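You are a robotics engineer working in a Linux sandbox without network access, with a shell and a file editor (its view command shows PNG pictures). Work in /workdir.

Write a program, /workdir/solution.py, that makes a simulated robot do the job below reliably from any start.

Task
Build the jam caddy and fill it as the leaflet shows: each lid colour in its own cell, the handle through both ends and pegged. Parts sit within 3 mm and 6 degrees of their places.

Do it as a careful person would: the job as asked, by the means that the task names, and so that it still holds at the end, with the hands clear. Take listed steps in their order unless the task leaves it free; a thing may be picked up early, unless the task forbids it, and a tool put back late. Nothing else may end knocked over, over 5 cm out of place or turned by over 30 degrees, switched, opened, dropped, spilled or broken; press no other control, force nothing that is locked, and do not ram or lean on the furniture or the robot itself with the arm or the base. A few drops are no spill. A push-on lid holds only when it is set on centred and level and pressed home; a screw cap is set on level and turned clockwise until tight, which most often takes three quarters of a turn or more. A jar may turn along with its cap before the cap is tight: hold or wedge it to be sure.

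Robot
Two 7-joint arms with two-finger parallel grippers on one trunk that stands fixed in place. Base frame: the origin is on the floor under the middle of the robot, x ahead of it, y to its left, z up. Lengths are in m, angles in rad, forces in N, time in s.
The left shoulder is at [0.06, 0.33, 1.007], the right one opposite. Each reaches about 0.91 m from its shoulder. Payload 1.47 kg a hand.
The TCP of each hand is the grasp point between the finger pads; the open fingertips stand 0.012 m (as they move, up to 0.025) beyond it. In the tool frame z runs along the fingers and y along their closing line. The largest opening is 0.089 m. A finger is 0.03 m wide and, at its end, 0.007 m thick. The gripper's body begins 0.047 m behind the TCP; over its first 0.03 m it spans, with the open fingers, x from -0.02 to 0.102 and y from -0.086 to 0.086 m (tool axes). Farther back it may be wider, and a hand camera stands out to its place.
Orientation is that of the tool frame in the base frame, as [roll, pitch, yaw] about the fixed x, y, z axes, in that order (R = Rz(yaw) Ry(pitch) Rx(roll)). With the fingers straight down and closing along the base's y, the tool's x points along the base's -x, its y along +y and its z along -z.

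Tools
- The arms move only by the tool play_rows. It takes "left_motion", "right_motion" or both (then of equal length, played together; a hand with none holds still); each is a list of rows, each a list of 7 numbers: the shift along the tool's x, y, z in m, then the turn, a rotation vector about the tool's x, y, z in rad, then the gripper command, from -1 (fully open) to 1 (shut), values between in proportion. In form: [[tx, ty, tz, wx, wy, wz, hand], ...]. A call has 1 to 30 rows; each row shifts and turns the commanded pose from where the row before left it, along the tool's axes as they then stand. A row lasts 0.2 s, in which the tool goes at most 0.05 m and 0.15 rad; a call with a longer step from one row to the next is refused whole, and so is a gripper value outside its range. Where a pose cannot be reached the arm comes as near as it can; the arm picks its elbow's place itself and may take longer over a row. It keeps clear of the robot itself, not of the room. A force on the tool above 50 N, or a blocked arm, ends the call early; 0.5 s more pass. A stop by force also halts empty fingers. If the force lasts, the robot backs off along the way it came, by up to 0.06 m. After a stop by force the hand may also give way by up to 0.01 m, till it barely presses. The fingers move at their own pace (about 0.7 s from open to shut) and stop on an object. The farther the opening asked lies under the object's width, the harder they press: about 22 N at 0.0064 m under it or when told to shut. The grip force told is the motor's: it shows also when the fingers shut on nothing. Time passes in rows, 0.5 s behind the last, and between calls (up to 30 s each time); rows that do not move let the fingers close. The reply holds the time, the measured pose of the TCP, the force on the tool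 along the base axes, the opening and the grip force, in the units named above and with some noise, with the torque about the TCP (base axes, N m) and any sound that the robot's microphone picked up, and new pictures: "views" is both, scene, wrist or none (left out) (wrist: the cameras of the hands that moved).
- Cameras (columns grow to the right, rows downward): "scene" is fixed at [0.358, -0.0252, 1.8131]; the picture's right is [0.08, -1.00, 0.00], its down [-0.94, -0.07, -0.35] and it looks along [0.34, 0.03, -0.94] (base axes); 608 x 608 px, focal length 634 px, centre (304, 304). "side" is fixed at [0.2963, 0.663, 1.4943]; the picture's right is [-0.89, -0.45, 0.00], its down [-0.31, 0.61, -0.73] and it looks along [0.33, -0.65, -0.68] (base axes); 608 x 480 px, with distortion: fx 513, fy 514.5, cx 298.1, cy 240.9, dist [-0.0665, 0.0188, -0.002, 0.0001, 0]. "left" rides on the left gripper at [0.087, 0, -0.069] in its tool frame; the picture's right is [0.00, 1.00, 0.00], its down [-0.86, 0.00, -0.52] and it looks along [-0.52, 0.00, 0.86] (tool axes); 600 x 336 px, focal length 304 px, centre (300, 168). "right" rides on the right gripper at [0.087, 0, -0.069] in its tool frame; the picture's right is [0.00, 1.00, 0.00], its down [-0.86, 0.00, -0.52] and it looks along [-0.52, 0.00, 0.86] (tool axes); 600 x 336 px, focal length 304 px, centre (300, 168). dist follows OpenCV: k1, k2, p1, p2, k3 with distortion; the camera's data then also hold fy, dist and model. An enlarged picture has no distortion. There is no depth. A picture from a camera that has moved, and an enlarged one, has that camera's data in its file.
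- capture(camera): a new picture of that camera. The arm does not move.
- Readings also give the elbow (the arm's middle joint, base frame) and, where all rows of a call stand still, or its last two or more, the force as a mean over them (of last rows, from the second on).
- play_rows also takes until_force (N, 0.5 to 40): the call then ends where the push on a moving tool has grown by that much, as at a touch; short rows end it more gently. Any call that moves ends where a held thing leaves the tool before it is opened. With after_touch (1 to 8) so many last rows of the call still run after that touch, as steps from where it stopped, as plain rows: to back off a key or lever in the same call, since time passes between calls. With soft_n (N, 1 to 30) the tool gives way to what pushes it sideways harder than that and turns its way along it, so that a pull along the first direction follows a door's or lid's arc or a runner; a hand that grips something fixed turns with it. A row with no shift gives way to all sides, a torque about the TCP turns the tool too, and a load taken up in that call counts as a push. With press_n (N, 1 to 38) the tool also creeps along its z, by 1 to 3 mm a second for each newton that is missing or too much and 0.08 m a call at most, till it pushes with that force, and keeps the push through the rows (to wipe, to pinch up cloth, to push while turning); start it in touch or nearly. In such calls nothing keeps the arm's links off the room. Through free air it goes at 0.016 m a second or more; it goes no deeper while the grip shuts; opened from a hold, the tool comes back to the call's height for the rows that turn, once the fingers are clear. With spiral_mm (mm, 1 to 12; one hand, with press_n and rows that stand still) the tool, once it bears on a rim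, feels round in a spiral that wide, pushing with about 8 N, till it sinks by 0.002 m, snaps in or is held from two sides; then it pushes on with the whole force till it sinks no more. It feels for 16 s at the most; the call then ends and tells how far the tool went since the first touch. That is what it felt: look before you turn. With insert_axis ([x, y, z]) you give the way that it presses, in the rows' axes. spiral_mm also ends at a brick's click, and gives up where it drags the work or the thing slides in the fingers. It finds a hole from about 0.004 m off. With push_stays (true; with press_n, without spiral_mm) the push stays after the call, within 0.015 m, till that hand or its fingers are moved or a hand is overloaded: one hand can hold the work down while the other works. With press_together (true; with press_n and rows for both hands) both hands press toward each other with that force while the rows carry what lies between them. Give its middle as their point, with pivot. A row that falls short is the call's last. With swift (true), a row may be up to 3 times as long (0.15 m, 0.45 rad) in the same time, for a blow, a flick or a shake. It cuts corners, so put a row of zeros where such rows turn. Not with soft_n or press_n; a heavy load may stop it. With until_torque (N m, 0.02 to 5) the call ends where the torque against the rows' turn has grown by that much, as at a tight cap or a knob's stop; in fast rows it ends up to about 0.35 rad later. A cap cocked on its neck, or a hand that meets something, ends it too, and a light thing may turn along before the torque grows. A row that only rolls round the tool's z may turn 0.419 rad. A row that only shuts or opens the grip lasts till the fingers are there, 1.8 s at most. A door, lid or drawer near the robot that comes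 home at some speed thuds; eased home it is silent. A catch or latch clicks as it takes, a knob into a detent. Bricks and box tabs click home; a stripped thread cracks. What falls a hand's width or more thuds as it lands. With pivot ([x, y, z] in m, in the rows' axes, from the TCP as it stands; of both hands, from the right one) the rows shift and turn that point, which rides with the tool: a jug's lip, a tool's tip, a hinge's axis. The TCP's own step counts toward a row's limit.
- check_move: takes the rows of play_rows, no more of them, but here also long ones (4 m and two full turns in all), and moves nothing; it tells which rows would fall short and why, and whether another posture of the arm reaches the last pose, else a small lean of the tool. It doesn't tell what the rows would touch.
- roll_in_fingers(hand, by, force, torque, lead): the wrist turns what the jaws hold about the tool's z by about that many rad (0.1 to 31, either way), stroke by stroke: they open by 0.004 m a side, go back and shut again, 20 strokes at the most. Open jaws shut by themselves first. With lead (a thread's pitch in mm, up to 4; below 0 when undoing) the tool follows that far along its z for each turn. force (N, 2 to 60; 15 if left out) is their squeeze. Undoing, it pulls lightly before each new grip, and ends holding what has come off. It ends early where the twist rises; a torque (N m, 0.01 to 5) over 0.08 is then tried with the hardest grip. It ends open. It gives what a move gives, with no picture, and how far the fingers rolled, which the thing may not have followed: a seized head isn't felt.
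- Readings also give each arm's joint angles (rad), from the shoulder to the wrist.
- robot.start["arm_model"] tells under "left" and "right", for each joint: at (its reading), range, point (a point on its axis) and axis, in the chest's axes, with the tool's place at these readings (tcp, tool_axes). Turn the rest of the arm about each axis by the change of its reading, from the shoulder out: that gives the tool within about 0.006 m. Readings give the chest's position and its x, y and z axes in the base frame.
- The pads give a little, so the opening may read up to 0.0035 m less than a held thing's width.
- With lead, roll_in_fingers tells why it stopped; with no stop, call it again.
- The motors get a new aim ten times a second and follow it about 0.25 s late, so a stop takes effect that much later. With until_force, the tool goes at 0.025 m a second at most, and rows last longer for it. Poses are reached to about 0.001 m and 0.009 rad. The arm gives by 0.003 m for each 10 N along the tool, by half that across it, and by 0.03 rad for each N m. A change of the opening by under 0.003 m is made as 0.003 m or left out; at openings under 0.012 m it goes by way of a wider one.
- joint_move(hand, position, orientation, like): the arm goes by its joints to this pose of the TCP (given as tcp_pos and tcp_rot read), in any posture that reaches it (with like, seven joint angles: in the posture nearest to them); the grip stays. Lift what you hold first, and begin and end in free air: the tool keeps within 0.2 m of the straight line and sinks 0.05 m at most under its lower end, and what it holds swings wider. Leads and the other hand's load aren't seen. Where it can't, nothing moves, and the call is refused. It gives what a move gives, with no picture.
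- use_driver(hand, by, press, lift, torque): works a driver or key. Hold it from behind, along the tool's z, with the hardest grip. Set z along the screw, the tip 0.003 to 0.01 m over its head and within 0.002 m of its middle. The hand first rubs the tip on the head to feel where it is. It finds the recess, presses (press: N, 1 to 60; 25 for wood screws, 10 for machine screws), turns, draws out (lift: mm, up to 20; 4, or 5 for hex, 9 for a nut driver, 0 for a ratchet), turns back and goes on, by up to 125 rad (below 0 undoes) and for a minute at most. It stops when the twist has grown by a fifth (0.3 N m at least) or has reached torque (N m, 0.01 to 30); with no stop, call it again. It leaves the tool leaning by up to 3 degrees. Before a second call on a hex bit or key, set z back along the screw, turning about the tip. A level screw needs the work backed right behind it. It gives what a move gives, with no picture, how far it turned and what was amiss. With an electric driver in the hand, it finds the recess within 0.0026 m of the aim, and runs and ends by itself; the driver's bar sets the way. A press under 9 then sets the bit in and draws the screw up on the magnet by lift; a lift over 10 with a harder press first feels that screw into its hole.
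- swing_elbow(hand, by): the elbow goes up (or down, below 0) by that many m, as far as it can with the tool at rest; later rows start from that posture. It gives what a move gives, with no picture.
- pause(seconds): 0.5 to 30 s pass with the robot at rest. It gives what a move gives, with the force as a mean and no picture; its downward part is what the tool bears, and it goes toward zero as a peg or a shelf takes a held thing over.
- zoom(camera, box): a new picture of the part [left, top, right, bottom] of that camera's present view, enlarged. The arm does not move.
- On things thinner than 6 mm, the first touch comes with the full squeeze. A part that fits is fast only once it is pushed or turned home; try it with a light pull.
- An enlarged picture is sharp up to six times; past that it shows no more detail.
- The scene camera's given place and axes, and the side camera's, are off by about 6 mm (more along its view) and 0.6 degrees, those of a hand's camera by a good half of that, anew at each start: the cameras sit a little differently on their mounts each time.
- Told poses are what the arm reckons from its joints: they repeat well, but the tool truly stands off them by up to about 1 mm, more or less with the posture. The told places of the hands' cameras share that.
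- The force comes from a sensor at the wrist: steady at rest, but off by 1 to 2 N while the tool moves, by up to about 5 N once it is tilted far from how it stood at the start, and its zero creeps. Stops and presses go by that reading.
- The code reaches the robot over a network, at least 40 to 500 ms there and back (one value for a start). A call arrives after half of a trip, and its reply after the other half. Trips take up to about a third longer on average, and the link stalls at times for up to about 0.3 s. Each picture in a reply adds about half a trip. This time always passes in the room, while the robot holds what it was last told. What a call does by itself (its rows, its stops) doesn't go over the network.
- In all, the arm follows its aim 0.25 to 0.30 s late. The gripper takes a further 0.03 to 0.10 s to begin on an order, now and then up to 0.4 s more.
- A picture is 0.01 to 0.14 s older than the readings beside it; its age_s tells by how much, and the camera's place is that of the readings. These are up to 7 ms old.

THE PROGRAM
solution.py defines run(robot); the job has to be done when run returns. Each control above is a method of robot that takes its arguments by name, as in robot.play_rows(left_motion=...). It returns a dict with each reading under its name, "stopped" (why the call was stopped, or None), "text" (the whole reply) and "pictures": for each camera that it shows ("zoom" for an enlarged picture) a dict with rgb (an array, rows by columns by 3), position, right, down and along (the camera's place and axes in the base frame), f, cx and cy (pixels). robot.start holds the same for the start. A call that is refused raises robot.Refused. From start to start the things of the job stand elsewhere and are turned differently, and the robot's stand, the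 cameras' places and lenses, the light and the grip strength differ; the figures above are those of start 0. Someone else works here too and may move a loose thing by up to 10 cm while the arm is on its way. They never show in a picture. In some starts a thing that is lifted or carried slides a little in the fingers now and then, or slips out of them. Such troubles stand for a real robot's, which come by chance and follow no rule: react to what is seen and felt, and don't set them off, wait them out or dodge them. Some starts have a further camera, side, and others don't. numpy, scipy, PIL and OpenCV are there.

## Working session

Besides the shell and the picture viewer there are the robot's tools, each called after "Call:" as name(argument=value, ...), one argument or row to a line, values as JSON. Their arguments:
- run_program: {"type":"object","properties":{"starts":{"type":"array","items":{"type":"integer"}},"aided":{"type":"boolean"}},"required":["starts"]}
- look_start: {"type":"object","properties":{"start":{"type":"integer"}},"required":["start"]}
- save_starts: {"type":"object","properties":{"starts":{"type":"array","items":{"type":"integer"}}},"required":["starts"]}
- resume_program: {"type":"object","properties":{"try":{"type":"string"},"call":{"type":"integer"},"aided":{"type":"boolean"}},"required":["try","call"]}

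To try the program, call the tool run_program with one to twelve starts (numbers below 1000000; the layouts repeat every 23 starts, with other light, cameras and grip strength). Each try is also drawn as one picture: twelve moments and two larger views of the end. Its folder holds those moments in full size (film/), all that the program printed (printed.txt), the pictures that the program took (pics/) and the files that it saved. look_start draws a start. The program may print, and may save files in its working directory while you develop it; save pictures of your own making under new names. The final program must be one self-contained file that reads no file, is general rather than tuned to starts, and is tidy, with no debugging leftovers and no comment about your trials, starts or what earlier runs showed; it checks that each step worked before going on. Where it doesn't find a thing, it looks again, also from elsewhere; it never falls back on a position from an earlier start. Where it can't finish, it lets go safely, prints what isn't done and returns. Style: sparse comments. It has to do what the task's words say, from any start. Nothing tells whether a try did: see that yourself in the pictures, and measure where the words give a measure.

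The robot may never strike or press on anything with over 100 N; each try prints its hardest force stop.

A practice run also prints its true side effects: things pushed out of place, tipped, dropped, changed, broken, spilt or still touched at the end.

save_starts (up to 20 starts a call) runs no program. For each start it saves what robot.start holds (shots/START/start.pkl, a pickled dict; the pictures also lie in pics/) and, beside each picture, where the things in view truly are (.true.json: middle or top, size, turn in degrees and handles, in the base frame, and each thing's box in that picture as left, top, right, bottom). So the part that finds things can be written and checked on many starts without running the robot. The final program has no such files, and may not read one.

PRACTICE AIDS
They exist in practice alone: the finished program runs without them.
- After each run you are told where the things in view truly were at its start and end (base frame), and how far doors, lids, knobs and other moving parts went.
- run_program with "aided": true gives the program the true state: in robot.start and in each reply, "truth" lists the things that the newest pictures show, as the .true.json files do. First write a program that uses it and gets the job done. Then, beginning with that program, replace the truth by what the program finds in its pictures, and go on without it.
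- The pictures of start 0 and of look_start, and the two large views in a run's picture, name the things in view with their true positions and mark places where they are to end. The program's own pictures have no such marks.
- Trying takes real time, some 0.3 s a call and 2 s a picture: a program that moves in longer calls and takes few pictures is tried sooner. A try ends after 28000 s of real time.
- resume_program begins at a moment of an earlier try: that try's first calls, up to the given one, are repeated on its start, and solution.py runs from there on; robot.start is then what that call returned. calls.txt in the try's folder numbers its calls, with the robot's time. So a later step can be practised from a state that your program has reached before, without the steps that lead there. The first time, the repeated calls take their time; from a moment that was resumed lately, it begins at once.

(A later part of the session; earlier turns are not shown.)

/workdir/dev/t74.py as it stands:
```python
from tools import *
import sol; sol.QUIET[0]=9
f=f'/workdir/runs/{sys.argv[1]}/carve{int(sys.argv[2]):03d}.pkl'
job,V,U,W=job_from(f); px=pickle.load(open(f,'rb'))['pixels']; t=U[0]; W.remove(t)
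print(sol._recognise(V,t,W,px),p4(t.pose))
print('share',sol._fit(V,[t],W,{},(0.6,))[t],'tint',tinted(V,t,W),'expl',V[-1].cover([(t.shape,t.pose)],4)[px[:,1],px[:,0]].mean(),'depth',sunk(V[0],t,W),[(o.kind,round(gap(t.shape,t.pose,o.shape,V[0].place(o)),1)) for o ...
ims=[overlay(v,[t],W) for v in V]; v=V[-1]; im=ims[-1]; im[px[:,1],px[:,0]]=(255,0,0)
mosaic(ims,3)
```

```bash
cd /workdir && sed -n 471,930p src/5_job.py
```

```text
        self.travel(hand, next((S for S in posts if self.clearance(hand_at(hand.opening), S) > 10), posts[-1]))
        self.behold(hand, thing)
        if thing.kind in ROUND:
            thing.pose = shift(*(thing.pose - planned)[:3, 3]) @ planned
        if apart(thing.shape, planned, thing.pose) > 20:
            return False
        rack = self.racks.pop(thing, None)
        if rack and norm((rack.pose - thing.pose)[:3, 3]) < 20:
            rack.pose = thing.pose
        T, seen = thing.pose @ inv(planned) @ T, thing.pose
        hand.grip(width + play)
        near = withdrawn(T, 35, slant)
        hand.move(near, guard=None if self.roomy(hand, near) else 6)
        if not self.glance(hand, thing, 0):
            hand.move(hand.within_reach(withdrawn(T, 75, slant)))
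            if not self.glance(hand, thing, 0):
                return False
        hand.move(T, guard=6)
        if norm((hand.pose - T)[:3, 3]) < 3.5 and hand.pinch(width, loosely):
            thing.pose = seen
            return True
        hand.move(hand.within_reach(withdrawn(hand.aim, 75, slant)), stride=15)
        return False

    def draw_frame_near(self, tolerance=13):
        """Slide the frame to the near edge of the board, where both hands reach all of it."""
        frame, goal = self.frame, shift(*apply(self.board.pose, WORKPLACE))
        for _ in range(6):
            frame.pose = frame.pose @ turn(z=180 * round(heading(frame.pose) / 180))
            if apart(frame.shape, frame.pose, goal) < tolerance:
                return
            _, hand, H = cheapest((-min(40, hand.spare_reach(frame.pose @ H)), hand, H)
                                  for lean in (20, 30, 40, 50) for hand in self.hands if not hand.load
                                  for H in [shift(0, 89.3 * hand.sign, PEAK) @ tool(180, lean)])
            self.park(self.other(hand))
            if self.approach(hand, frame, 7.9, frame.pose @ H, play=37):
                end = shift(*goal[:2, 3], frame.pose[2, 3])
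                hand.move(*(T @ inv(frame.pose) @ hand.aim for T in (shift(0.7 * (frame.pose - end)[0, 3]) @ end, end)),
                          stride=12)
                frame.pose = end
                hand.grip(30)
                hand.move(raised(hand.aim, 70))
                hand.grip(OPEN)
                self.behold(hand, frame)
        raise Trouble("the frame cannot be brought within reach")

    def take(self, thing):
        """Pick a loose thing up; one that lies awkwardly is first moved to a free spot. Returns the hand."""
        for _ in range(3):
            choice = self.choose(thing) if thing.misses < 4 else None
            hand, width, T, slant, held = choice or self.choose_anyhow(thing)
            if self.on_own_side(hand, T):
                self.watch(self.other(hand), thing)
            else:
                self.park(self.other(hand))
            if self.approach(hand, thing, width, T, 16 if choice else 12, slant, loosely=not choice):
                hand.hold(thing, held)
                way = -T[:3, 2] if slant else UP
                if not hand.step(25 * way, stride=8, guard=12):
                    self.release(hand, None, slant)
                    break
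                hand.move(hand.within_reach(shift(*(50 * way)) @ hand.aim), stride=20)
                thing.misses = 0
                if choice:
                    return hand
                self.set_down(hand)
                self.locate(thing)
            else:
                thing.misses += 1
        self.lose(thing)
        raise Trouble(f"the fingers do not get hold of the {thing.name}")

    def hand_over(self, giver, thing, M, width, H):
        """Pass the held thing to the other hand, which takes it from a better side. Returns that hand."""
        taker = self.other(giver)
        self.park(taker)
        self.travel(giver, M @ inv(thing.pose))
        taker.grip(width + 16)
        self.travel(taker, M @ H @ shift(z=-90))
        views = [self.rig.look(hand.side) for hand in self.hands]
        views.append(self.rig.look("scene", apply(M, thing.shape.corners)))
        seen = scan(views, thing, self.world, span(6, 1.5), span(12, 1.5), span(6, 1.5), 0, 0, 0)
        settle(views, thing, self.world, [(thing.pose, COARSE), (seen, FINE)], 6 * (2,))
        T = self.place(thing) @ H
        taker.move(T @ shift(z=-45))
        if not (taker.move(T, guard=4) and taker.pinch(width)):
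            taker.move(T @ shift(z=-90))
            self.park(taker)
            raise Trouble(f"the {thing.name} does not pass to the other hand")
        giver.load = None
        taker.hold(thing, inv(H))
        giver.grip(giver.opening + 12)
        giver.move(giver.aim @ shift(z=-90), stride=15)
        self.park(giver)
        giver.grip(OPEN)
        return taker

    def fetch(self, thing):
        """Get the thing into a hand that can set it in. Returns the hand and the goal, spun to suit."""
        hand = self.rig.hands.get(thing.parent) or self.take(thing)
        for _ in range(4):
            cost, goal, _ = self.ending(hand, thing, hand.width, inv(thing.pose))
            if cost < USELESS + 5:
                if not self.on_own_side(hand, hand.pose):
                    self.park(hand)
                self.watch(self.other(hand), thing)
                return hand, goal
            meeting = self.meeting(hand, thing)
            if not meeting:
                break
            hand = self.hand_over(hand, thing, *meeting)
        self.set_down(hand)
        raise Trouble(f"the {thing.name} is not the right way up")

    # ------------------------------------------------------------ setting in

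    def line_up(self, hand, thing, where, way=-UP, point=(0, 0, 0)):
        """Look and correct until the held thing stands at where(), judged at that point of it."""
        for _ in range(3):
            self.inspect(hand, thing)
            off = apart(thing.shape, self.place(thing), where())
            if off > 2.5 and not hand.move(where() @ inv(thing.pose), guard=5):
                hand.step(-6 * way)
                continue
            hand.trim(where() @ inv(thing.pose), apply(thing.pose, point), way)
            if off < 4:
                break

    def ease(self, hand, way, lead, across):
        """Feel the held thing past a rim that lies lead ahead; where it catches, try beside."""
        calm, origin, aimed = hand.feel(), hand.pose[:3, 3], hand.aim[:3, 3]
        nudges, depth, clear = iter(NUDGES), lead + 2, 0
        while clear < 2:
            arrived = hand.step(way * round(depth - (hand.aim[:3, 3] - aimed) @ way), stride=3, guard=3, rest=3)
            push = (calm - hand.force) @ way if arrived else np.inf
            if push < 0.7:
                clear, depth = clear + 1, depth + 2
                continue
            nudge = next(nudges, None)
            if nudge is None:
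                return False
            back = hand.aim if push < 1.5 else shift(*(-2 * way)) @ hand.aim
            aside = (origin + nudge @ across - hand.pose[:3, 3]) * (np.abs(way) < 0.5)
            hand.move(back, shift(*aside) @ back)
            clear = -1
        return True

    def seat(self, hand, thing, goal):
        """Lower the held thing into its place.

        The long divider passes between the ends askew. A short one first straddles it beside the notch.
        """
        entry, rim = RIMS[thing.kind]
        last, swing = SHORT.get(thing.kind, (0, 0, 0))[2], 22 * (thing.kind == "long divider")
        beside = -4 * np.sign(goal[1, 3]) * (thing.kind == "short divider")

        def over(height, angle=0.0):
            return self.place(thing.base) @ shift(0, beside, height) @ goal @ turn(z=angle)

        def level():
            return (inv(over(0)) @ self.place(thing))[2, 3]

        self.travel(hand, self.above(hand, over(entry, swing) @ inv(thing.pose)))
        self.inspect(hand, thing)
        if thing.kind == "peg" and self.misfit(thing.base)[0] > IN_PLACE:
            raise Trouble("the handle has shifted")
        hand.move(over(110 if swing else entry + 20, swing) @ inv(thing.pose))
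        hand.move(over(entry + 1, swing) @ inv(thing.pose), guard=5)
        if swing:
            self.inspect(hand, thing)
            hand.move(over(entry + 1) @ inv(thing.pose), guard=5)
        for _ in range(2):
            self.line_up(hand, thing, lambda: over(entry))
            entered = self.ease(hand, -UP, round(level() - rim), AHEAD if beside else LEVEL)
            if entered and beside:
                hand.step((0, -beside, 0), stride=2, guard=5)
                entered = self.ease(hand, -UP, round(level() - NOTCH_Z), LEVEL)
            if entered:
                if thing.kind == "peg":
                    self.centre_handle(hand, thing.base)
                hand.step(UP * (last - level() - (0 if last else 3)), stride=10, guard=3 if last else 6)
                if level() < max(last + 2.5, 6):
                    return
            hand.step(UP * (entry + 3 - level()), stride=10)
        raise Trouble(f"the {thing.name} does not go in")

    def centre_handle(self, hand, bar):
        """Draw the handle along by the peg that has entered it, so that the peg's head clears the end."""
        off, before = (inv(self.frame.pose) @ self.place(bar))[1, 3], hand.pose
        if abs(off) > 0.6:
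            hand.step(self.frame.pose[:3, 1] * -round(off), stride=2, guard=4)
            bar.pose = shift(y=(hand.pose - before)[:3, 3] @ self.frame.pose[:3, 1]) @ bar.pose

    def release(self, hand, parent, slant=False):
        thing, hand.load = hand.load, None
        self.attach(thing, parent)
        hand.grip(hand.opening + 8)
        hand.move(hand.within_reach(withdrawn(hand.aim, 50, slant)), stride=15)
        hand.grip(OPEN)

    def thread(self, bar):
        """Pass the handle through both ends from the right. Returns the hand."""
        hand, goal = self.right, bar.goal

        def short_by(distance):
            return self.frame.pose @ shift(y=-distance) @ goal

        def to_go():
            return -(inv(self.frame.pose) @ self.place(bar))[1, 3]

        def push(distance, **options):
            return hand.step(self.frame.pose[:3, 1] * distance, stride=5, **options)

        hole = apply(inv(self.place(bar)) @ self.frame.pose, (0, -GABLE_OUT, HOLE_Z)) - bar.shape.middle
        if hand.load or norm(hole[::2]) > 6 or abs(hole[1]) > 119:
            hand, goal = self.fetch(bar)
            self.travel(hand, short_by(119 + GABLE_OUT + 25) @ inv(bar.pose))
            self.inspect(hand, bar)
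        else:
            bar.pose = bar.pose @ self.misfit(bar)[1]
            self.take_end(bar)
            hand.move(short_by(to_go()) @ inv(bar.pose), guard=8)
        tip = apply(inv(goal), (0, 119, HOLE_Z))
        try:
            for face in (119 + GABLE_OUT, 119 - GABLE_IN):
                for attempt in range(4):
                    if to_go() < face - 3:
                        break
                    if attempt == 3:
                        raise Trouble("the handle does not go through")
                    hand.move(short_by(face + 6) @ inv(bar.pose), stride=10, guard=8)
                    self.line_up(hand, bar, lambda: short_by(face + 4), self.frame.pose[:3, 1], tip)
                    if self.ease(hand, self.frame.pose[:3, 1], round(to_go() - face + 2), UPRIGHT):
                        break
                    push(to_go() - face - 6)
        except Trouble:
            if hand.load:
                push(to_go() - 119 - GABLE_OUT - 15, guard=10)
            raise
        room = -GABLE_OUT - 20 - apply(inv(self.frame.pose) @ hand.pose, (0, 0, tip_reach(16)))[1]
        if room < to_go():
            push(room, guard=8)
            self.release(hand, self.frame)
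            self.take_end(bar)
        try:
            for _ in range(4):
                push(round(to_go()), guard=10)
                self.inspect(hand, bar)
                if abs(to_go()) < 0.7:
                    break
        finally:
            if hand.load:
                self.release(hand, self.frame)
        return hand

    def take_end(self, bar):
        """Pinch the right end of the handle where it stands out of the frame."""
        hand, too_far = self.right, max(0.0, (inv(self.frame.pose) @ self.place(bar))[1, 3])
        self.watch(self.left, bar)
        T = self.place(bar) @ self.misfit(bar)[1] @ turn(z=180) @ grasp(16.0, -2, 115 + too_far, 10)
        self.travel(hand, raised(T, 40))
        hand.grip(30)
        if not (hand.move(T, guard=6) and hand.pinch(16.0)):
            raise Trouble("the handle's end is not between the fingers")
        hand.hold(bar, inv(hand.pose) @ self.place(bar))

    def centre_jar(self, hand, jar):
        """Slide a jar that has been knocked aside to the middle of its cell."""
        cost, _, T = cheapest(self.ending(hand, jar, *choice) for choice in grasps("jar", TOP))
        if cost < USELESS + 5:
            self.travel(hand, raised(T, 50))
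            hand.grip(53)
            if hand.move(shift(*(self.place(jar) - self.frame.pose @ jar.goal)[:2, 3]) @ T, guard=6) and hand.pinch(45):
                hand.move(T, guard=3)
                hand.grip(53)
                jar.pose = jar.goal
            hand.move(withdrawn(hand.aim, 50), stride=15)
            hand.grip(OPEN)

    def sits(self, hand, thing):
        """Whether a thing that was let go shows at its goal, below which it cannot be."""
        self.inspect(hand, thing)
        if thing.kind == "jar" and norm((thing.pose - thing.goal)[:2, 3]) > 2.3 and self.misfit(thing)[0] < 7:
            self.centre_jar(hand, thing)
            self.inspect(hand, thing)
        thing.pose = raised(thing.pose, max(0.0, (thing.goal - thing.pose)[2, 3]))
        return self.misfit(thing)[0] < IN_PLACE

    def confirm(self, hand, thing):
        """See that a thing sits at its goal, if need be from further off, and count it as done."""
        expected = thing.pose
        with suppress(Trouble):
            if self.sits(hand, thing):
                return self.accept(thing)
        thing.pose = expected
        self.watch(hand, thing)
        if self.sits(hand, thing):
            return self.accept(thing)
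        if thing.kind in PLAY:
            self.attach(thing, None)
        raise Trouble(f"the {thing.name} does not sit in its place")

    def accept(self, thing):
        thing.pose = thing.pose @ self.misfit(thing)[1]
        self.attach(thing, thing.base)
        self.done.append(thing)

    def set_in(self, thing):
        """Bring a part to its goal from wherever it is."""
        if thing.kind == "peg" and self.misfit(thing.base)[0] > IN_PLACE:
            if self.right.load is thing:
                self.set_down(self.right)
            self.thread(thing.base)
        if thing not in self.world:
            self.recover(thing)
        if thing.parent is None and self.misfit(thing)[0] < IN_PLACE:
            return self.accept(thing)
        if thing.kind == "handle":
            hand = self.thread(thing)
        else:
            hand, goal = self.fetch(thing)
            self.seat(hand, thing, goal)
            self.release(hand, thing.base)
            if thing.kind == "peg":  # It drops the last of the way.
                thing.pose = goal
        self.watch(self.other(hand), thing)
        self.confirm(hand, thing)

    def review(self, thing):
        """Look at a jar or a peg once more, from outside, and set it right if it has been disturbed."""
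        if thing not in self.done:
            return self.set_in(thing)
        for hand, peg in zip(self.hands, self.parts[-2:]):
            self.watch(hand, peg if thing.kind == "peg" else thing)
        self.done.remove(thing)
        self.confirm(self.right if thing.kind == "jar" else self.nearest_hand(self.place(thing)[:3, 3]), thing)

    # ------------------------------------------------------------ the whole

    def prepare(self):
        """Find everything, fetch the frame, and list the parts with their goals in the leaflet's order."""
        self.survey()
        plan = self.read_leaflet()
        for hand in self.hands:
            self.calibrate(hand, 1)
        self.draw_frame_near()
        for hand in sorted(self.hands, key=lambda hand: -hand.pose[0, 3]):
            self.calibrate(hand, 4)
        self.calibrate_scene()
        self.draw_frame_near()
        things, parts = self.find_parts(), []

        def add(name, base, goal):
            thing = next(t for t in things if t.name == name and t not in parts)
            thing.base, thing.goal, thing.home = base, goal, thing.pose[:3, 3]
            parts.append(thing)
            return thing

        for side in BOTH:
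            add("slat", self.frame, shift(side * SLAT_X, 0, FLOOR))
        spine = add("long divider", self.frame, shift(z=FLOOR))
        for side in BOTH:
            add("short divider", spine, shift(y=-side * NOTCH_Y) @ turn(z=90))
        for (row, column), colour in plan.items():
            add(f"{colour} jar", self.frame, shift((2 * row - 1) * CELL_X, (column - 1) * CELL_Y, FLOOR))
        bar = add("handle", self.frame, shift(z=HOLE_Z - 8))
        for side in BOTH:
            add("peg", bar, shift(0, side * PEG_Y, 16 - PEG_SHAFT))
        self.parts = parts

    def clear_hands(self):
        """Note what has fallen, and take both hands up and out of the way."""
        for thing in [t for t in self.world if t.parent and t not in (*self.done, self.left.load, self.right.load)]:
            self.lose(thing)
        for hand in sorted(self.hands, key=lambda hand: hand.pose[2, 3]):
            if not hand.load:
                hand.grip(max(hand.opening + 8, 20))
            if hand.pose[0, 3] > 500 and not hand.move(self.above(hand, hand.aim), guard=10):
                raise Trouble(f"the {hand.side} hand does not come free")
            self.park(hand)
            if not hand.load:
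                hand.grip(OPEN)

    def free_spot(self, hand):
        """The tool's pose that stands what it holds on a free part of the board, or tips it off its head there."""
        thing, options = hand.load, []
        others = [(o.shape, self.place(o)) for o in self.world if o not in (thing, self.board)]
        on_its_head = thing.kind in ROUND and tilt(self.place(thing)) > 135
        for yaw, lean in itertools.product(range(90, 271, 45), (40,) if on_its_head else (0, 20)):
            S = turn(y=-lean) @ turn(z=yaw - heading(hand.pose)) @ hand.pose
            corners = apply(S @ thing.pose, thing.shape.corners)
            S = shift(*-corners.mean(0)[:2], -corners[:, 2].min()) @ S
            for x, y in itertools.product(range(-20, int(np.ptp(corners[:, 0]) / 2) - 245, -20), range(0, 421, 20)):
                T = self.board.pose @ shift(x, y * hand.sign) @ S
                if hand.spare_reach(T) > 30:
                    gaps = np.array([gap(thing.shape, T @ thing.pose, *other) for other in others])
                    stretch = max(0, 50 - max(h.spare_reach(shift(*T[:3, 3]) @ POINT_DOWN) for h in self.hands))
                    options.append((sum(30 - gaps) / 4 + 50 * (gaps.min() < 5) + stretch / 4 + lean / 10
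                                    + abs(y - 200) / 200, T))
        return cheapest((cost + self.strain(hand, raised(T, 5), hand.opening + 8, thing), T)
                        for cost, T in sorted(options, key=lambda option: option[0])[:200])[1]

    def set_down(self, hand):
        """Put down what the hand holds, and leave it to settle as it will."""
        thing, T = hand.load, self.free_spot(hand)
        self.park(self.other(hand))
        self.travel(hand, raised(T, 40))
        hand.move(raised(T, -25), guard=4)
        self.release(hand, None)
        self.lose(thing)

    def insist(self, step, *arguments):
        for attempts_left in range(5, -1, -1):
            try:
                if attempts_left < 5:
                    self.clear_hands()
                    if self.parts:
                        self.check_frame()
                return step(*arguments)
            except Trouble as trouble:
                if not attempts_left:
                    raise
                print(f"Trying again: {trouble}.")

    def finish(self):
        """Leave nothing in the hands, and the hands clear."""
        for hand in self.hands:
            try:
                if hand.load:
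                    self.clear_hands()
                    self.set_down(hand)
            except Trouble:
                if hand.load:
                    hand.move(raised(hand.aim, BOARD_Z - hand.aim[2, 3]), guard=4)
                    self.release(hand, None)
        self.clear_hands()

    def run(self):
        try:
            self.insist(self.prepare)
            for part in self.parts:
                self.insist(self.set_in, part)
                alike = [other for other in self.parts if other.kind == part.kind]
                if part.kind in ROUND and part is alike[-1]:
                    for other in alike:
                        self.insist(self.review, other)
            print("The caddy is built and filled.")
        except Exception as error:
            names = [part.name for part in self.parts if part not in self.done] or ["every part"]
            print(f"Not done, because {error}. Still to be set in: {', '.join(names)}.")
        try:
            self.finish()
        except Trouble as trouble:
            print(f"The hands are not clear: {trouble}.")


def run(robot):
    Job(robot).run()
```

```bash
cd /workdir/dev && python t74.py 036_start39 46 2>&1 | tail -5; python t74.py 036_start39 65 2>&1 | tail -5
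```

```text
False (604.5,265.4,724.5 h-178.30 t0.9)
share (np.float64(0.9053138163241813), np.float64(503.3137084989848)) tint 0.95344585 expl 1.0 depth 4.421152018617091 [('board', np.float64(-4.4))]
False (604.4,264.2,725.0 h-178.33 t0.6)
share (np.float64(0.8848582265492181), np.float64(575.3137084989847)) tint 0.9543238 expl 1.0 depth 4.4964330109749895 [('board', np.float64(-4.5))]
```

```bash
cd /workdir && cat src/2_vision.py
```

```text
# ---------------------------------------------------------------- pictures

# Hue range and saturation range, after balancing on the cream board.
COLOURS = {
    "red": (-14, 13, 0.45, 1), "orange": (15, 40, 0.55, 1), "yellow": (46, 68, 0.42, 1),
    "green": (80, 130, 0.35, 1), "blue": (205, 245, 0.42, 1), "purple": (262, 315, 0.3, 1),
    "wood": (8, 42, 0.24, 1), "pine": (22, 56, 0.13, 0.68), "paint": (85, 175, 0.14, 1),
    "pink": (-14, 10, 0.25, 1), "brown": (8, 29, 0.15, 1), "cream": (-180, 180, 0, 0.16),
}
LIDS = ("red", "orange", "yellow", "green", "blue", "purple")
OPPONENT = np.array([[0.33, 0.33, 0.33], [1.2, -1.2, 0], [0.7, 0.7, -1.4]], np.float32).T


def sample(image, uv):
    return cv2.remap(image, uv.astype(np.float32), None, cv2.INTER_LINEAR, borderMode=cv2.BORDER_REPLICATE)


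class View:
    """One picture, with where its camera and both hands stood. The camera's first one tells the board's colour."""

    def __init__(self, camera, picture, mount, hands, first=None):
        self.camera, self.mount, self.hands = camera, mount, hands
        self.rgb = np.asarray(picture["rgb"])[..., :3]
        self.told = shift(*np.asarray(picture["position"]) * 1000)
        axes = np.array([picture["right"], picture["down"], picture["along"]]).T
        self.told[:3, :3] = Rotation.from_matrix(axes).as_matrix()
        self.f, self.centre = picture["f"], np.array([picture["cx"], picture["cy"]]) - 0.5
        self.size = np.array(self.rgb.shape[1::-1])
        self.nudge, self.maps = np.eye(4), {}
        self.small = cv2.resize(self.rgb, None, fx=0.125, fy=0.125, interpolation=cv2.INTER_AREA) + 2.0
        self.grid = np.dstack(np.meshgrid(*(np.linspace(0, 1, n) for n in self.small.shape[1::-1])))
        x, y, _ = np.moveaxis(self.ground(self.grid * self.size, BOARD_Z), 2, 0)
        shades = self.small / self.small[..., :1]
        board = (x > 500) & (x < 850) & (np.abs(y) < 520) & (self.small.mean(2) > 60)
        if first:
            self.usual, self.cream = first.usual, first.cream
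        else:
            inner = board & (x > 580) & (np.abs(y) < 400)
            self.usual = self.cream = np.median(shades[inner], 0) if inner.mean() > 0.02 else (1.0, 0.89, 0.7)
        self.pale = board & (self.small[..., 0] < 252) & (np.abs(np.log(shades[..., 2] / self.usual[2])) < 0.33)
        if self.pale.mean() > 0.2:
            self.cream = np.median(shades[self.pale], 0)
        self.gain = (np.mean(self.cream) / np.array(self.cream)).astype(np.float32)
        self.image = cv2.GaussianBlur(self.rgb.astype(np.float32), (0, 0), 0.7) * self.gain

    @cached_property
    def tones(self):
        """The picture relative to the colour that the board has at each place in it."""
        u, v = 2 * self.grid.reshape(-1, 2).T - 1
        A, logs = np.c_[u * 0 + 1, u, v, u * u, u * v, v * v], np.log(self.small * self.gain).reshape(-1, 3)
        level = np.percentile(logs, 75)
        weight = use = 1.0 * (self.pale.ravel() & (np.ptp(logs, axis=1) < 0.2))
        for spread in (0.15, 0.1, 0.06):
            field = level + A @ np.linalg.solve(A.T @ (A * weight[:, None]) + np.diag([0.3, 1, 1, 2, 2, 2]),
                                                A.T @ ((logs - level) * weight[:, None]))
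            weight = use / (1 + (np.abs(logs - field).max(1) / spread) ** 2) ** 2
        field = np.exp(field).reshape(self.small.shape).astype(np.float32)
        return (self.image + 2) / cv2.resize(field, self.rgb.shape[1::-1])

    @property
    def pose(self):
        return self.told @ self.mount.pose @ self.nudge

    def project(self, points):
        c = apply(inv(self.pose), points)
        depth = c[..., 2]
        return c[..., :2] / np.maximum(depth, 1.0)[..., None] * self.f + self.centre, depth

    def ground(self, uv, z):
        """Where the rays through these pixels meet the level z."""
        T = self.pose
        uv = (np.asarray(uv, float) - self.centre) / self.f
        rays = np.concatenate([uv, np.ones_like(uv[..., :1])], axis=-1) @ T[:3, :3].T
        return T[:3, 3] + rays * ((z - T[2, 3]) / np.minimum(rays[..., 2:], -1e-3))

    def inside(self, uv, border=2):
        return ((uv >= border) & (uv <= self.size - 1 - border)).all(-1)

    def place(self, thing):
        if thing.parent is None:
            return thing.pose
        if isinstance(thing.parent, str):
            return self.hands[thing.parent][0] @ thing.pose
        return self.place(thing.parent) @ thing.pose

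    def colour(self, name):
        """How much each pixel is of that colour, from 0 to 1."""
        if name not in self.maps:
            h0, h1, s0, s1 = COLOURS[name]
            hue, sat, value = cv2.split(cv2.cvtColor(self.tones, cv2.COLOR_RGB2HSV))
            off = np.abs(wrap(hue - (h0 + h1) / 2)) - (h1 - h0) / 2
            if name == "pine":
                sat = sat + 0.15 * np.log(value)
            self.maps[name] = (np.clip(1 - off / 6, 0, 1) * np.clip(0.5 + (sat - s0) / (0.8 * s0 + 1e-6), 0, 1)
                               * np.clip(1 - (sat - s1) / 0.1, 0, 1) * np.clip(value / 0.05 - 1, 0, 1))
        return self.maps[name]

    def outlines(self, shape, T):
        """Each solid's outline in pixels."""
        out = []
        for solid in shape.solids:
            uv, depth = self.project(apply(T, solid))
            if depth.min() > 12:
                out.append(cv2.convexHull(uv.clip(-20000, 20000).astype(np.float32))[:, 0])
        return out

    def cover(self, placed, grow=0):
        mask = np.zeros(self.rgb.shape[:2], np.uint8)
        for shape, T in placed:
            for outline in self.outlines(shape, T):
                cv2.fillConvexPoly(mask, (outline * 8).round().astype(np.int32), 1, shift=3)
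        return cv2.dilate(mask, np.ones((2 * grow + 1,) * 2, np.uint8)) > 0

    def hand_shapes(self):
        return [(hand_at(opening), T) for T, opening in self.hands.values()]

    def unhidden(self, X, thing, others):
        """Which of the thing's points are in the picture, with nothing else in front."""
        uv, depth = self.project(X)
        keep, eye = self.inside(uv, 5) & (depth > 30), self.pose[:3, 3]
        blockers = [(o.shape, self.place(o), -0.2 if o.parent is thing else 0.6) for o in others if o is not thing]
        for other, placed, margin in blockers + [(s, p, 1.2) for s, p in self.hand_shapes()]:
            back = inv(placed)
            keep[keep] = ~other.hides(apply(back, X[keep]), apply(back, eye), margin)
        return keep

    def tint(self, thing, others):
        """How much each visible sample of the thing has its colour."""
        X = apply(self.place(thing), MARKS.get(thing.kind, thing.shape).core)
        column, row = self.project(X[self.unhidden(X, thing, others)])[0].round().astype(int).T
        return self.colour(thing.colour)[row, column]

    def edges(self, thing, others):
        """The thing's edge samples that show: indices, points, pixels, normals, pixels per mm and weights."""
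        shape, T = thing.shape, self.place(thing)
        eye = apply(inv(T), self.pose[:3, 3])
        rays = eye - shape.points
        rays /= norm(rays, axis=1)[:, None]
        a, b = (rays * shape.n1).sum(1), (rays * shape.n2).sum(1)
        outline = a * b < 0
        k = np.flatnonzero((outline | (shape.sharp & (a > 0.1) & (b > 0.1)))
                           & (np.abs((rays * shape.tangents).sum(1)) < 0.96))
        k = k[~shape.hides(shape.points[k], eye, -0.2)]
        X = apply(T, shape.points[k])
        uv, depth = self.project(X)
        keep = self.unhidden(X, thing, others) & (X[:, 2] > BOARD_Z + 2.5)
        k, X, uv, depth = k[keep], X[keep], uv[keep], depth[keep]
        along = self.project(X + 0.1 * shape.tangents[k] @ T[:3, :3].T)[0] - uv
        normals = np.c_[-along[:, 1], along[:, 0]] / norm(along, axis=1)[:, None]
        return k, X, uv, normals, self.f / depth, np.where(outline[k], 1.0, 0.5) * shape.weight[k]

    def nearest_edge(self, uv, normals, reach):
        """Offset along each normal to the best colour step within reach (pixels), and its contrast."""
        d = span(np.ceil(reach.max()) + 1.5, 0.5)
        tangents = np.c_[normals[:, 1], -normals[:, 0]]
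        profile = 0
        for side in (-1.5, 0, 1.5):
            q = (uv[:, None] + normals[:, None] * d[:, None] + side * tangents[:, None]).astype(np.float32)
            profile = profile + cv2.remap(self.image, q[..., 0], q[..., 1], cv2.INTER_CUBIC,
                                          borderMode=cv2.BORDER_REPLICATE) / 3
        step = norm((profile[:, 2:] - profile[:, :-2]) @ OPPONENT, axis=2)
        contrast = step[:, 1:-1] / (profile[:, 2:-2].mean(2) + 25)
        peak = (step[:, 1:-1] >= step[:, 2:]) & (step[:, 1:-1] > step[:, :-2])
        d = d[2:-2]
        score = peak * np.minimum(contrast, 0.2 + 0.2 * contrast) * np.exp(-(d / reach[:, None]) ** 2)
        k, i = score.argmax(1), np.arange(len(uv))
        a, b, c = step[i, k], step[i, k + 1], step[i, k + 2]
        found = (score[i, k] > 0) & (np.abs(d[k]) < 1.5 * reach)
        return (d[k] + 0.25 * (a - c) / np.minimum(a - 2 * b + c, -1e-6)) * found, contrast[i, k] * found


class Mount:
    """How a camera truly sits, against where it is told to be."""

    def __init__(self):
        self.pose = np.eye(4)


FINE = (2.5, 2, 1.5, 1.2, 0.9, 0.7, 0.6)
COARSE = (6, 5, 4, 3) + FINE


def fit(views, used, world, free, reaches=FINE):
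    """Move the free things, mounts and views until the edges of the used things match the pictures.

    free maps each of them to the spread of its six degrees of freedom, in its own axes.
    Returns, for each used thing, the share of its edge samples that match and their whole weight.
    """
    slot = {key: slice(6 * i, 6 * i + 6) for i, key in enumerate(free)}
    field = {key: "nudge" if isinstance(key, View) else "pose" for key in free}
    first = {key: getattr(key, field[key]).copy() for key in free}
    stiffness = np.concatenate([1 / np.maximum(np.array(s, float), 1e-4) ** 2 for s in free.values()] or [[]])
    tally = {}

    def slopes(T, X, direction):
        local, pull = apply(inv(T), X), direction @ T[:3, :3]
        return np.c_[pull, np.radians(np.cross(local, pull))]

    for reach in reaches:
        rows = []
        for view, thing in itertools.product(views, used):
            k, X, uv, normals, scale, weight = view.edges(thing, world)
            if len(k) < 4:
                continue
            window = np.maximum(reach * scale, 1.5)
            offset, contrast = view.nearest_edge(uv, normals, window)
            camera = view.pose
            across = np.c_[normals, -((uv - view.centre) / view.f * normals).sum(1)] @ camera[:3, :3].T
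            J = np.zeros((len(k), len(stiffness)))
            link = thing
            while isinstance(link, Thing):
                if link in slot:
                    J[:, slot[link]] = slopes(view.place(link), X, across)
                link = link.parent
            for key in (view, view.mount):
                if key in slot:
                    J[:, slot[key]] = -slopes(camera, X, across)
            noise = 2.5 ** 2 * (0.2 ** 2 + (0.25 / scale) ** 2)
            rows.append((J, offset / scale, weight * np.clip(contrast / 0.12, 0, 1) ** 2 / noise,
                         0.45 * window / scale, contrast, weight, np.full(len(k), used.index(thing)),
                         np.maximum(0.6, 0.8 / scale)))
        if not rows:
            return {thing: (0.0, 0) for thing in used}
        J, miss, trust, width, contrast, weight, owner, allowed = (np.concatenate(c) for c in zip(*rows))
        delta = np.zeros(len(stiffness))
        if free:
            drift = np.concatenate([untwist(inv(first[key]) @ getattr(key, field[key])) for key in free])
            for _ in range(6):
                w = trust / (1 + ((miss - J @ delta) / width) ** 2) ** 2
                delta = np.linalg.solve(J.T @ (J * w[:, None]) + np.diag(stiffness),
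                                        J.T @ (w * miss) - stiffness * drift)
            for key in free:
                setattr(key, field[key], getattr(key, field[key]) @ twist(delta[slot[key]]))
        good = (np.abs(miss - J @ delta) < allowed) & (contrast > 0.05)
        for i, thing in enumerate(used):
            total = weight[owner == i].sum()
            tally[thing] = (weight[good & (owner == i)].sum() / max(total, 1e-6), total)
    return tally


def plainest(views, thing, world, poses):
    """The one of these poses, all near the thing's own in attitude, at which its edges show best."""
    score = np.zeros(len(poses))
    for view in views:
        k, _, _, normals, scale, weight = view.edges(thing, world)
        every = slice(None, None, 1 + len(k) // 300)
        k, side, weight = k[every], (normals * np.maximum(scale, 1)[:, None])[every], weight[every] * every.step
        for i in range(0, len(poses) if len(k) else 0, 1000):
            placed = view.place(thing) @ inv(thing.pose) @ poses[i:i + 1000]
            uv = view.project(apply(placed, thing.shape.points[k]))[0]
            a, b = (sample(view.image, uv + s * side) for s in BOTH)
            contrast = norm((a - b) @ OPPONENT, axis=2) / ((a + b).mean(2) / 2 + 25)
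            score[i:i + 1000] += np.minimum(contrast, 0.2) @ weight
    return poses[score.argmax()]


def scan(views, thing, world, *ranges):
    """The thing's pose, shifted and turned about its middle over these six ranges, whose edges show best."""
    moves = twist(np.array(list(itertools.product(*(np.atleast_1d(r) for r in ranges))), float))
    return plainest(views, thing, world, thing.pose @ about(thing.shape.middle, moves))


def tinted(views, thing, world):
    tint = np.concatenate([view.tint(thing, world) for view in views])
    return tint.sum() / (len(tint) + 2)


def settle(views, thing, world, starts, spread):
    """Fit one thing from each start and keep the best. Returns the shares of its edges and colour that show."""
    results = []
    for thing.pose, reaches in starts:
        share, weight = fit(views, [thing], world, {thing: spread}, reaches)[thing]
        results.append((share * weight / (weight + 1), tinted(views, thing, world), thing.pose))
    share, tint, thing.pose = max(results, key=lambda r: r[0] + (1 if thing.kind == "peg" else 0.3) * r[1])
    return share, tint


def spot(view, shape, like, known, guess, reach, turns=(0,), cell=1.5):
    """Slide and turn the shape's outline over a colour map, near the guess.

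    like is the map; known marks the pixels that count. Returns the score and pose of each peak, best first.
    """
    middle = apply(guess, shape.middle)
    level = middle[2]
    candidates = []
    for angle in turns:
        T = about(middle, turn(z=angle)) @ guess
        candidates.append((T, [(view.ground(o, level)[:, :2] - middle[:2]) / cell for o in view.outlines(shape, T)]))
    if not all(outlines for _, outlines in candidates):
        return [(0.0, guess)]
    band = max(2, int(round(max(min(5.0, shape.radius / 5), shape.radius / 25) / cell)))
    half = int(min(np.abs(np.vstack([o for _, outlines in candidates for o in outlines])).max(), 400)) + band + 2
    slide = int(np.ceil(reach / cell))
    axis = np.arange(-half - slide, half + slide + 1) * cell
    X, Y = np.meshgrid(middle[0] + axis, middle[1] + axis)
    uv, depth = view.project(np.dstack([X, Y, np.full(X.shape, level)]))
    uv = uv.astype(np.float32)
    counts = cv2.remap(known.astype(np.float32), uv[..., 0], uv[..., 1], cv2.INTER_LINEAR) * (depth > 1)
    like = cv2.remap(like, uv[..., 0], uv[..., 1], cv2.INTER_LINEAR) * counts
    scores = []
    for _, outlines in candidates:
        body = np.zeros((2 * half + 1,) * 2, np.uint8)
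        for outline in outlines:
            cv2.fillConvexPoly(body, ((outline + half) * 16).round().astype(np.int32), 1, shift=4)
        ring = cv2.dilate(body, cv2.getStructuringElement(cv2.MORPH_ELLIPSE, (2 * band + 1,) * 2)) - body
        score = 0
        for mask, sign in ((body, 1), (ring, -1)):
            hit, seen = (cv2.matchTemplate(m, mask.astype(np.float32), cv2.TM_CCORR) for m in (like, counts))
            score = score + sign * hit / (0.85 * seen + 0.15 * mask.sum())
        scores.append(score)
    best, which = np.max(scores, axis=0), np.argmax(scores, axis=0)
    peaks = np.argwhere((best > 0.1) & (best == cv2.dilate(best, np.ones((int(40 / cell) | 1,) * 2))))
    found = [(best[y, x], shift((x - slide) * cell, (y - slide) * cell) @ candidates[which[y, x]][0]) for y, x in peaks]
    return sorted(found, key=lambda peak: -peak[0]) or [(0.0, guess)]


def blobs(like, least):
    """Centre, area and pixels of each patch of a colour map."""
    count, labels, stats, centres = cv2.connectedComponentsWithStats((like > 0.5).astype(np.uint8))
    order = [i for i in np.argsort(-stats[:, 4]) if i and stats[i, 4] >= least]
    return [(centres[i], stats[i, 4], np.argwhere(labels == i)[:, ::-1]) for i in order[:12]]


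def read_plan(view, axes):
    """The lid colours of the leaflet's view from above: {(row, column): colour}, rows from near, columns from right."""
    discs = {c: [(p, a) for p, a, _ in blobs(view.colour(c), 12)] for c in LIDS if c != "orange"}
    cells = list(itertools.product(range(2), range(3)))
    for anchor, area in discs["blue"]:
        size = np.sqrt(area)
        picks = {}
        for colour, found in discs.items():
            near = [(a, tuple(p)) for p, a in found if norm(p - anchor) < 5.5 * size and 0.35 < a / area < 3]
            if near:
                picks[colour] = max(near)[1]
        if len(picks) < len(discs):
            continue
        P = apply(inv(axes), view.ground(list(picks.values()), BOARD_Z + 30))[:, :2]
        for layout in itertools.permutations(cells, len(picks)):
            A = np.c_[np.array(layout), np.ones(len(layout))]
            (row, column, _), *_ = solution = np.linalg.lstsq(A, P, rcond=None)
            if (row[0] > 1.5 * abs(row[1]) and column[1] > 1.5 * abs(column[0])
                    and np.abs(A @ solution[0] - P).max() < 0.15 * column[1]):
                plan = dict(zip(layout, picks))
                return {cell: plan.get(cell, "orange") for cell in cells}
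    return None
```

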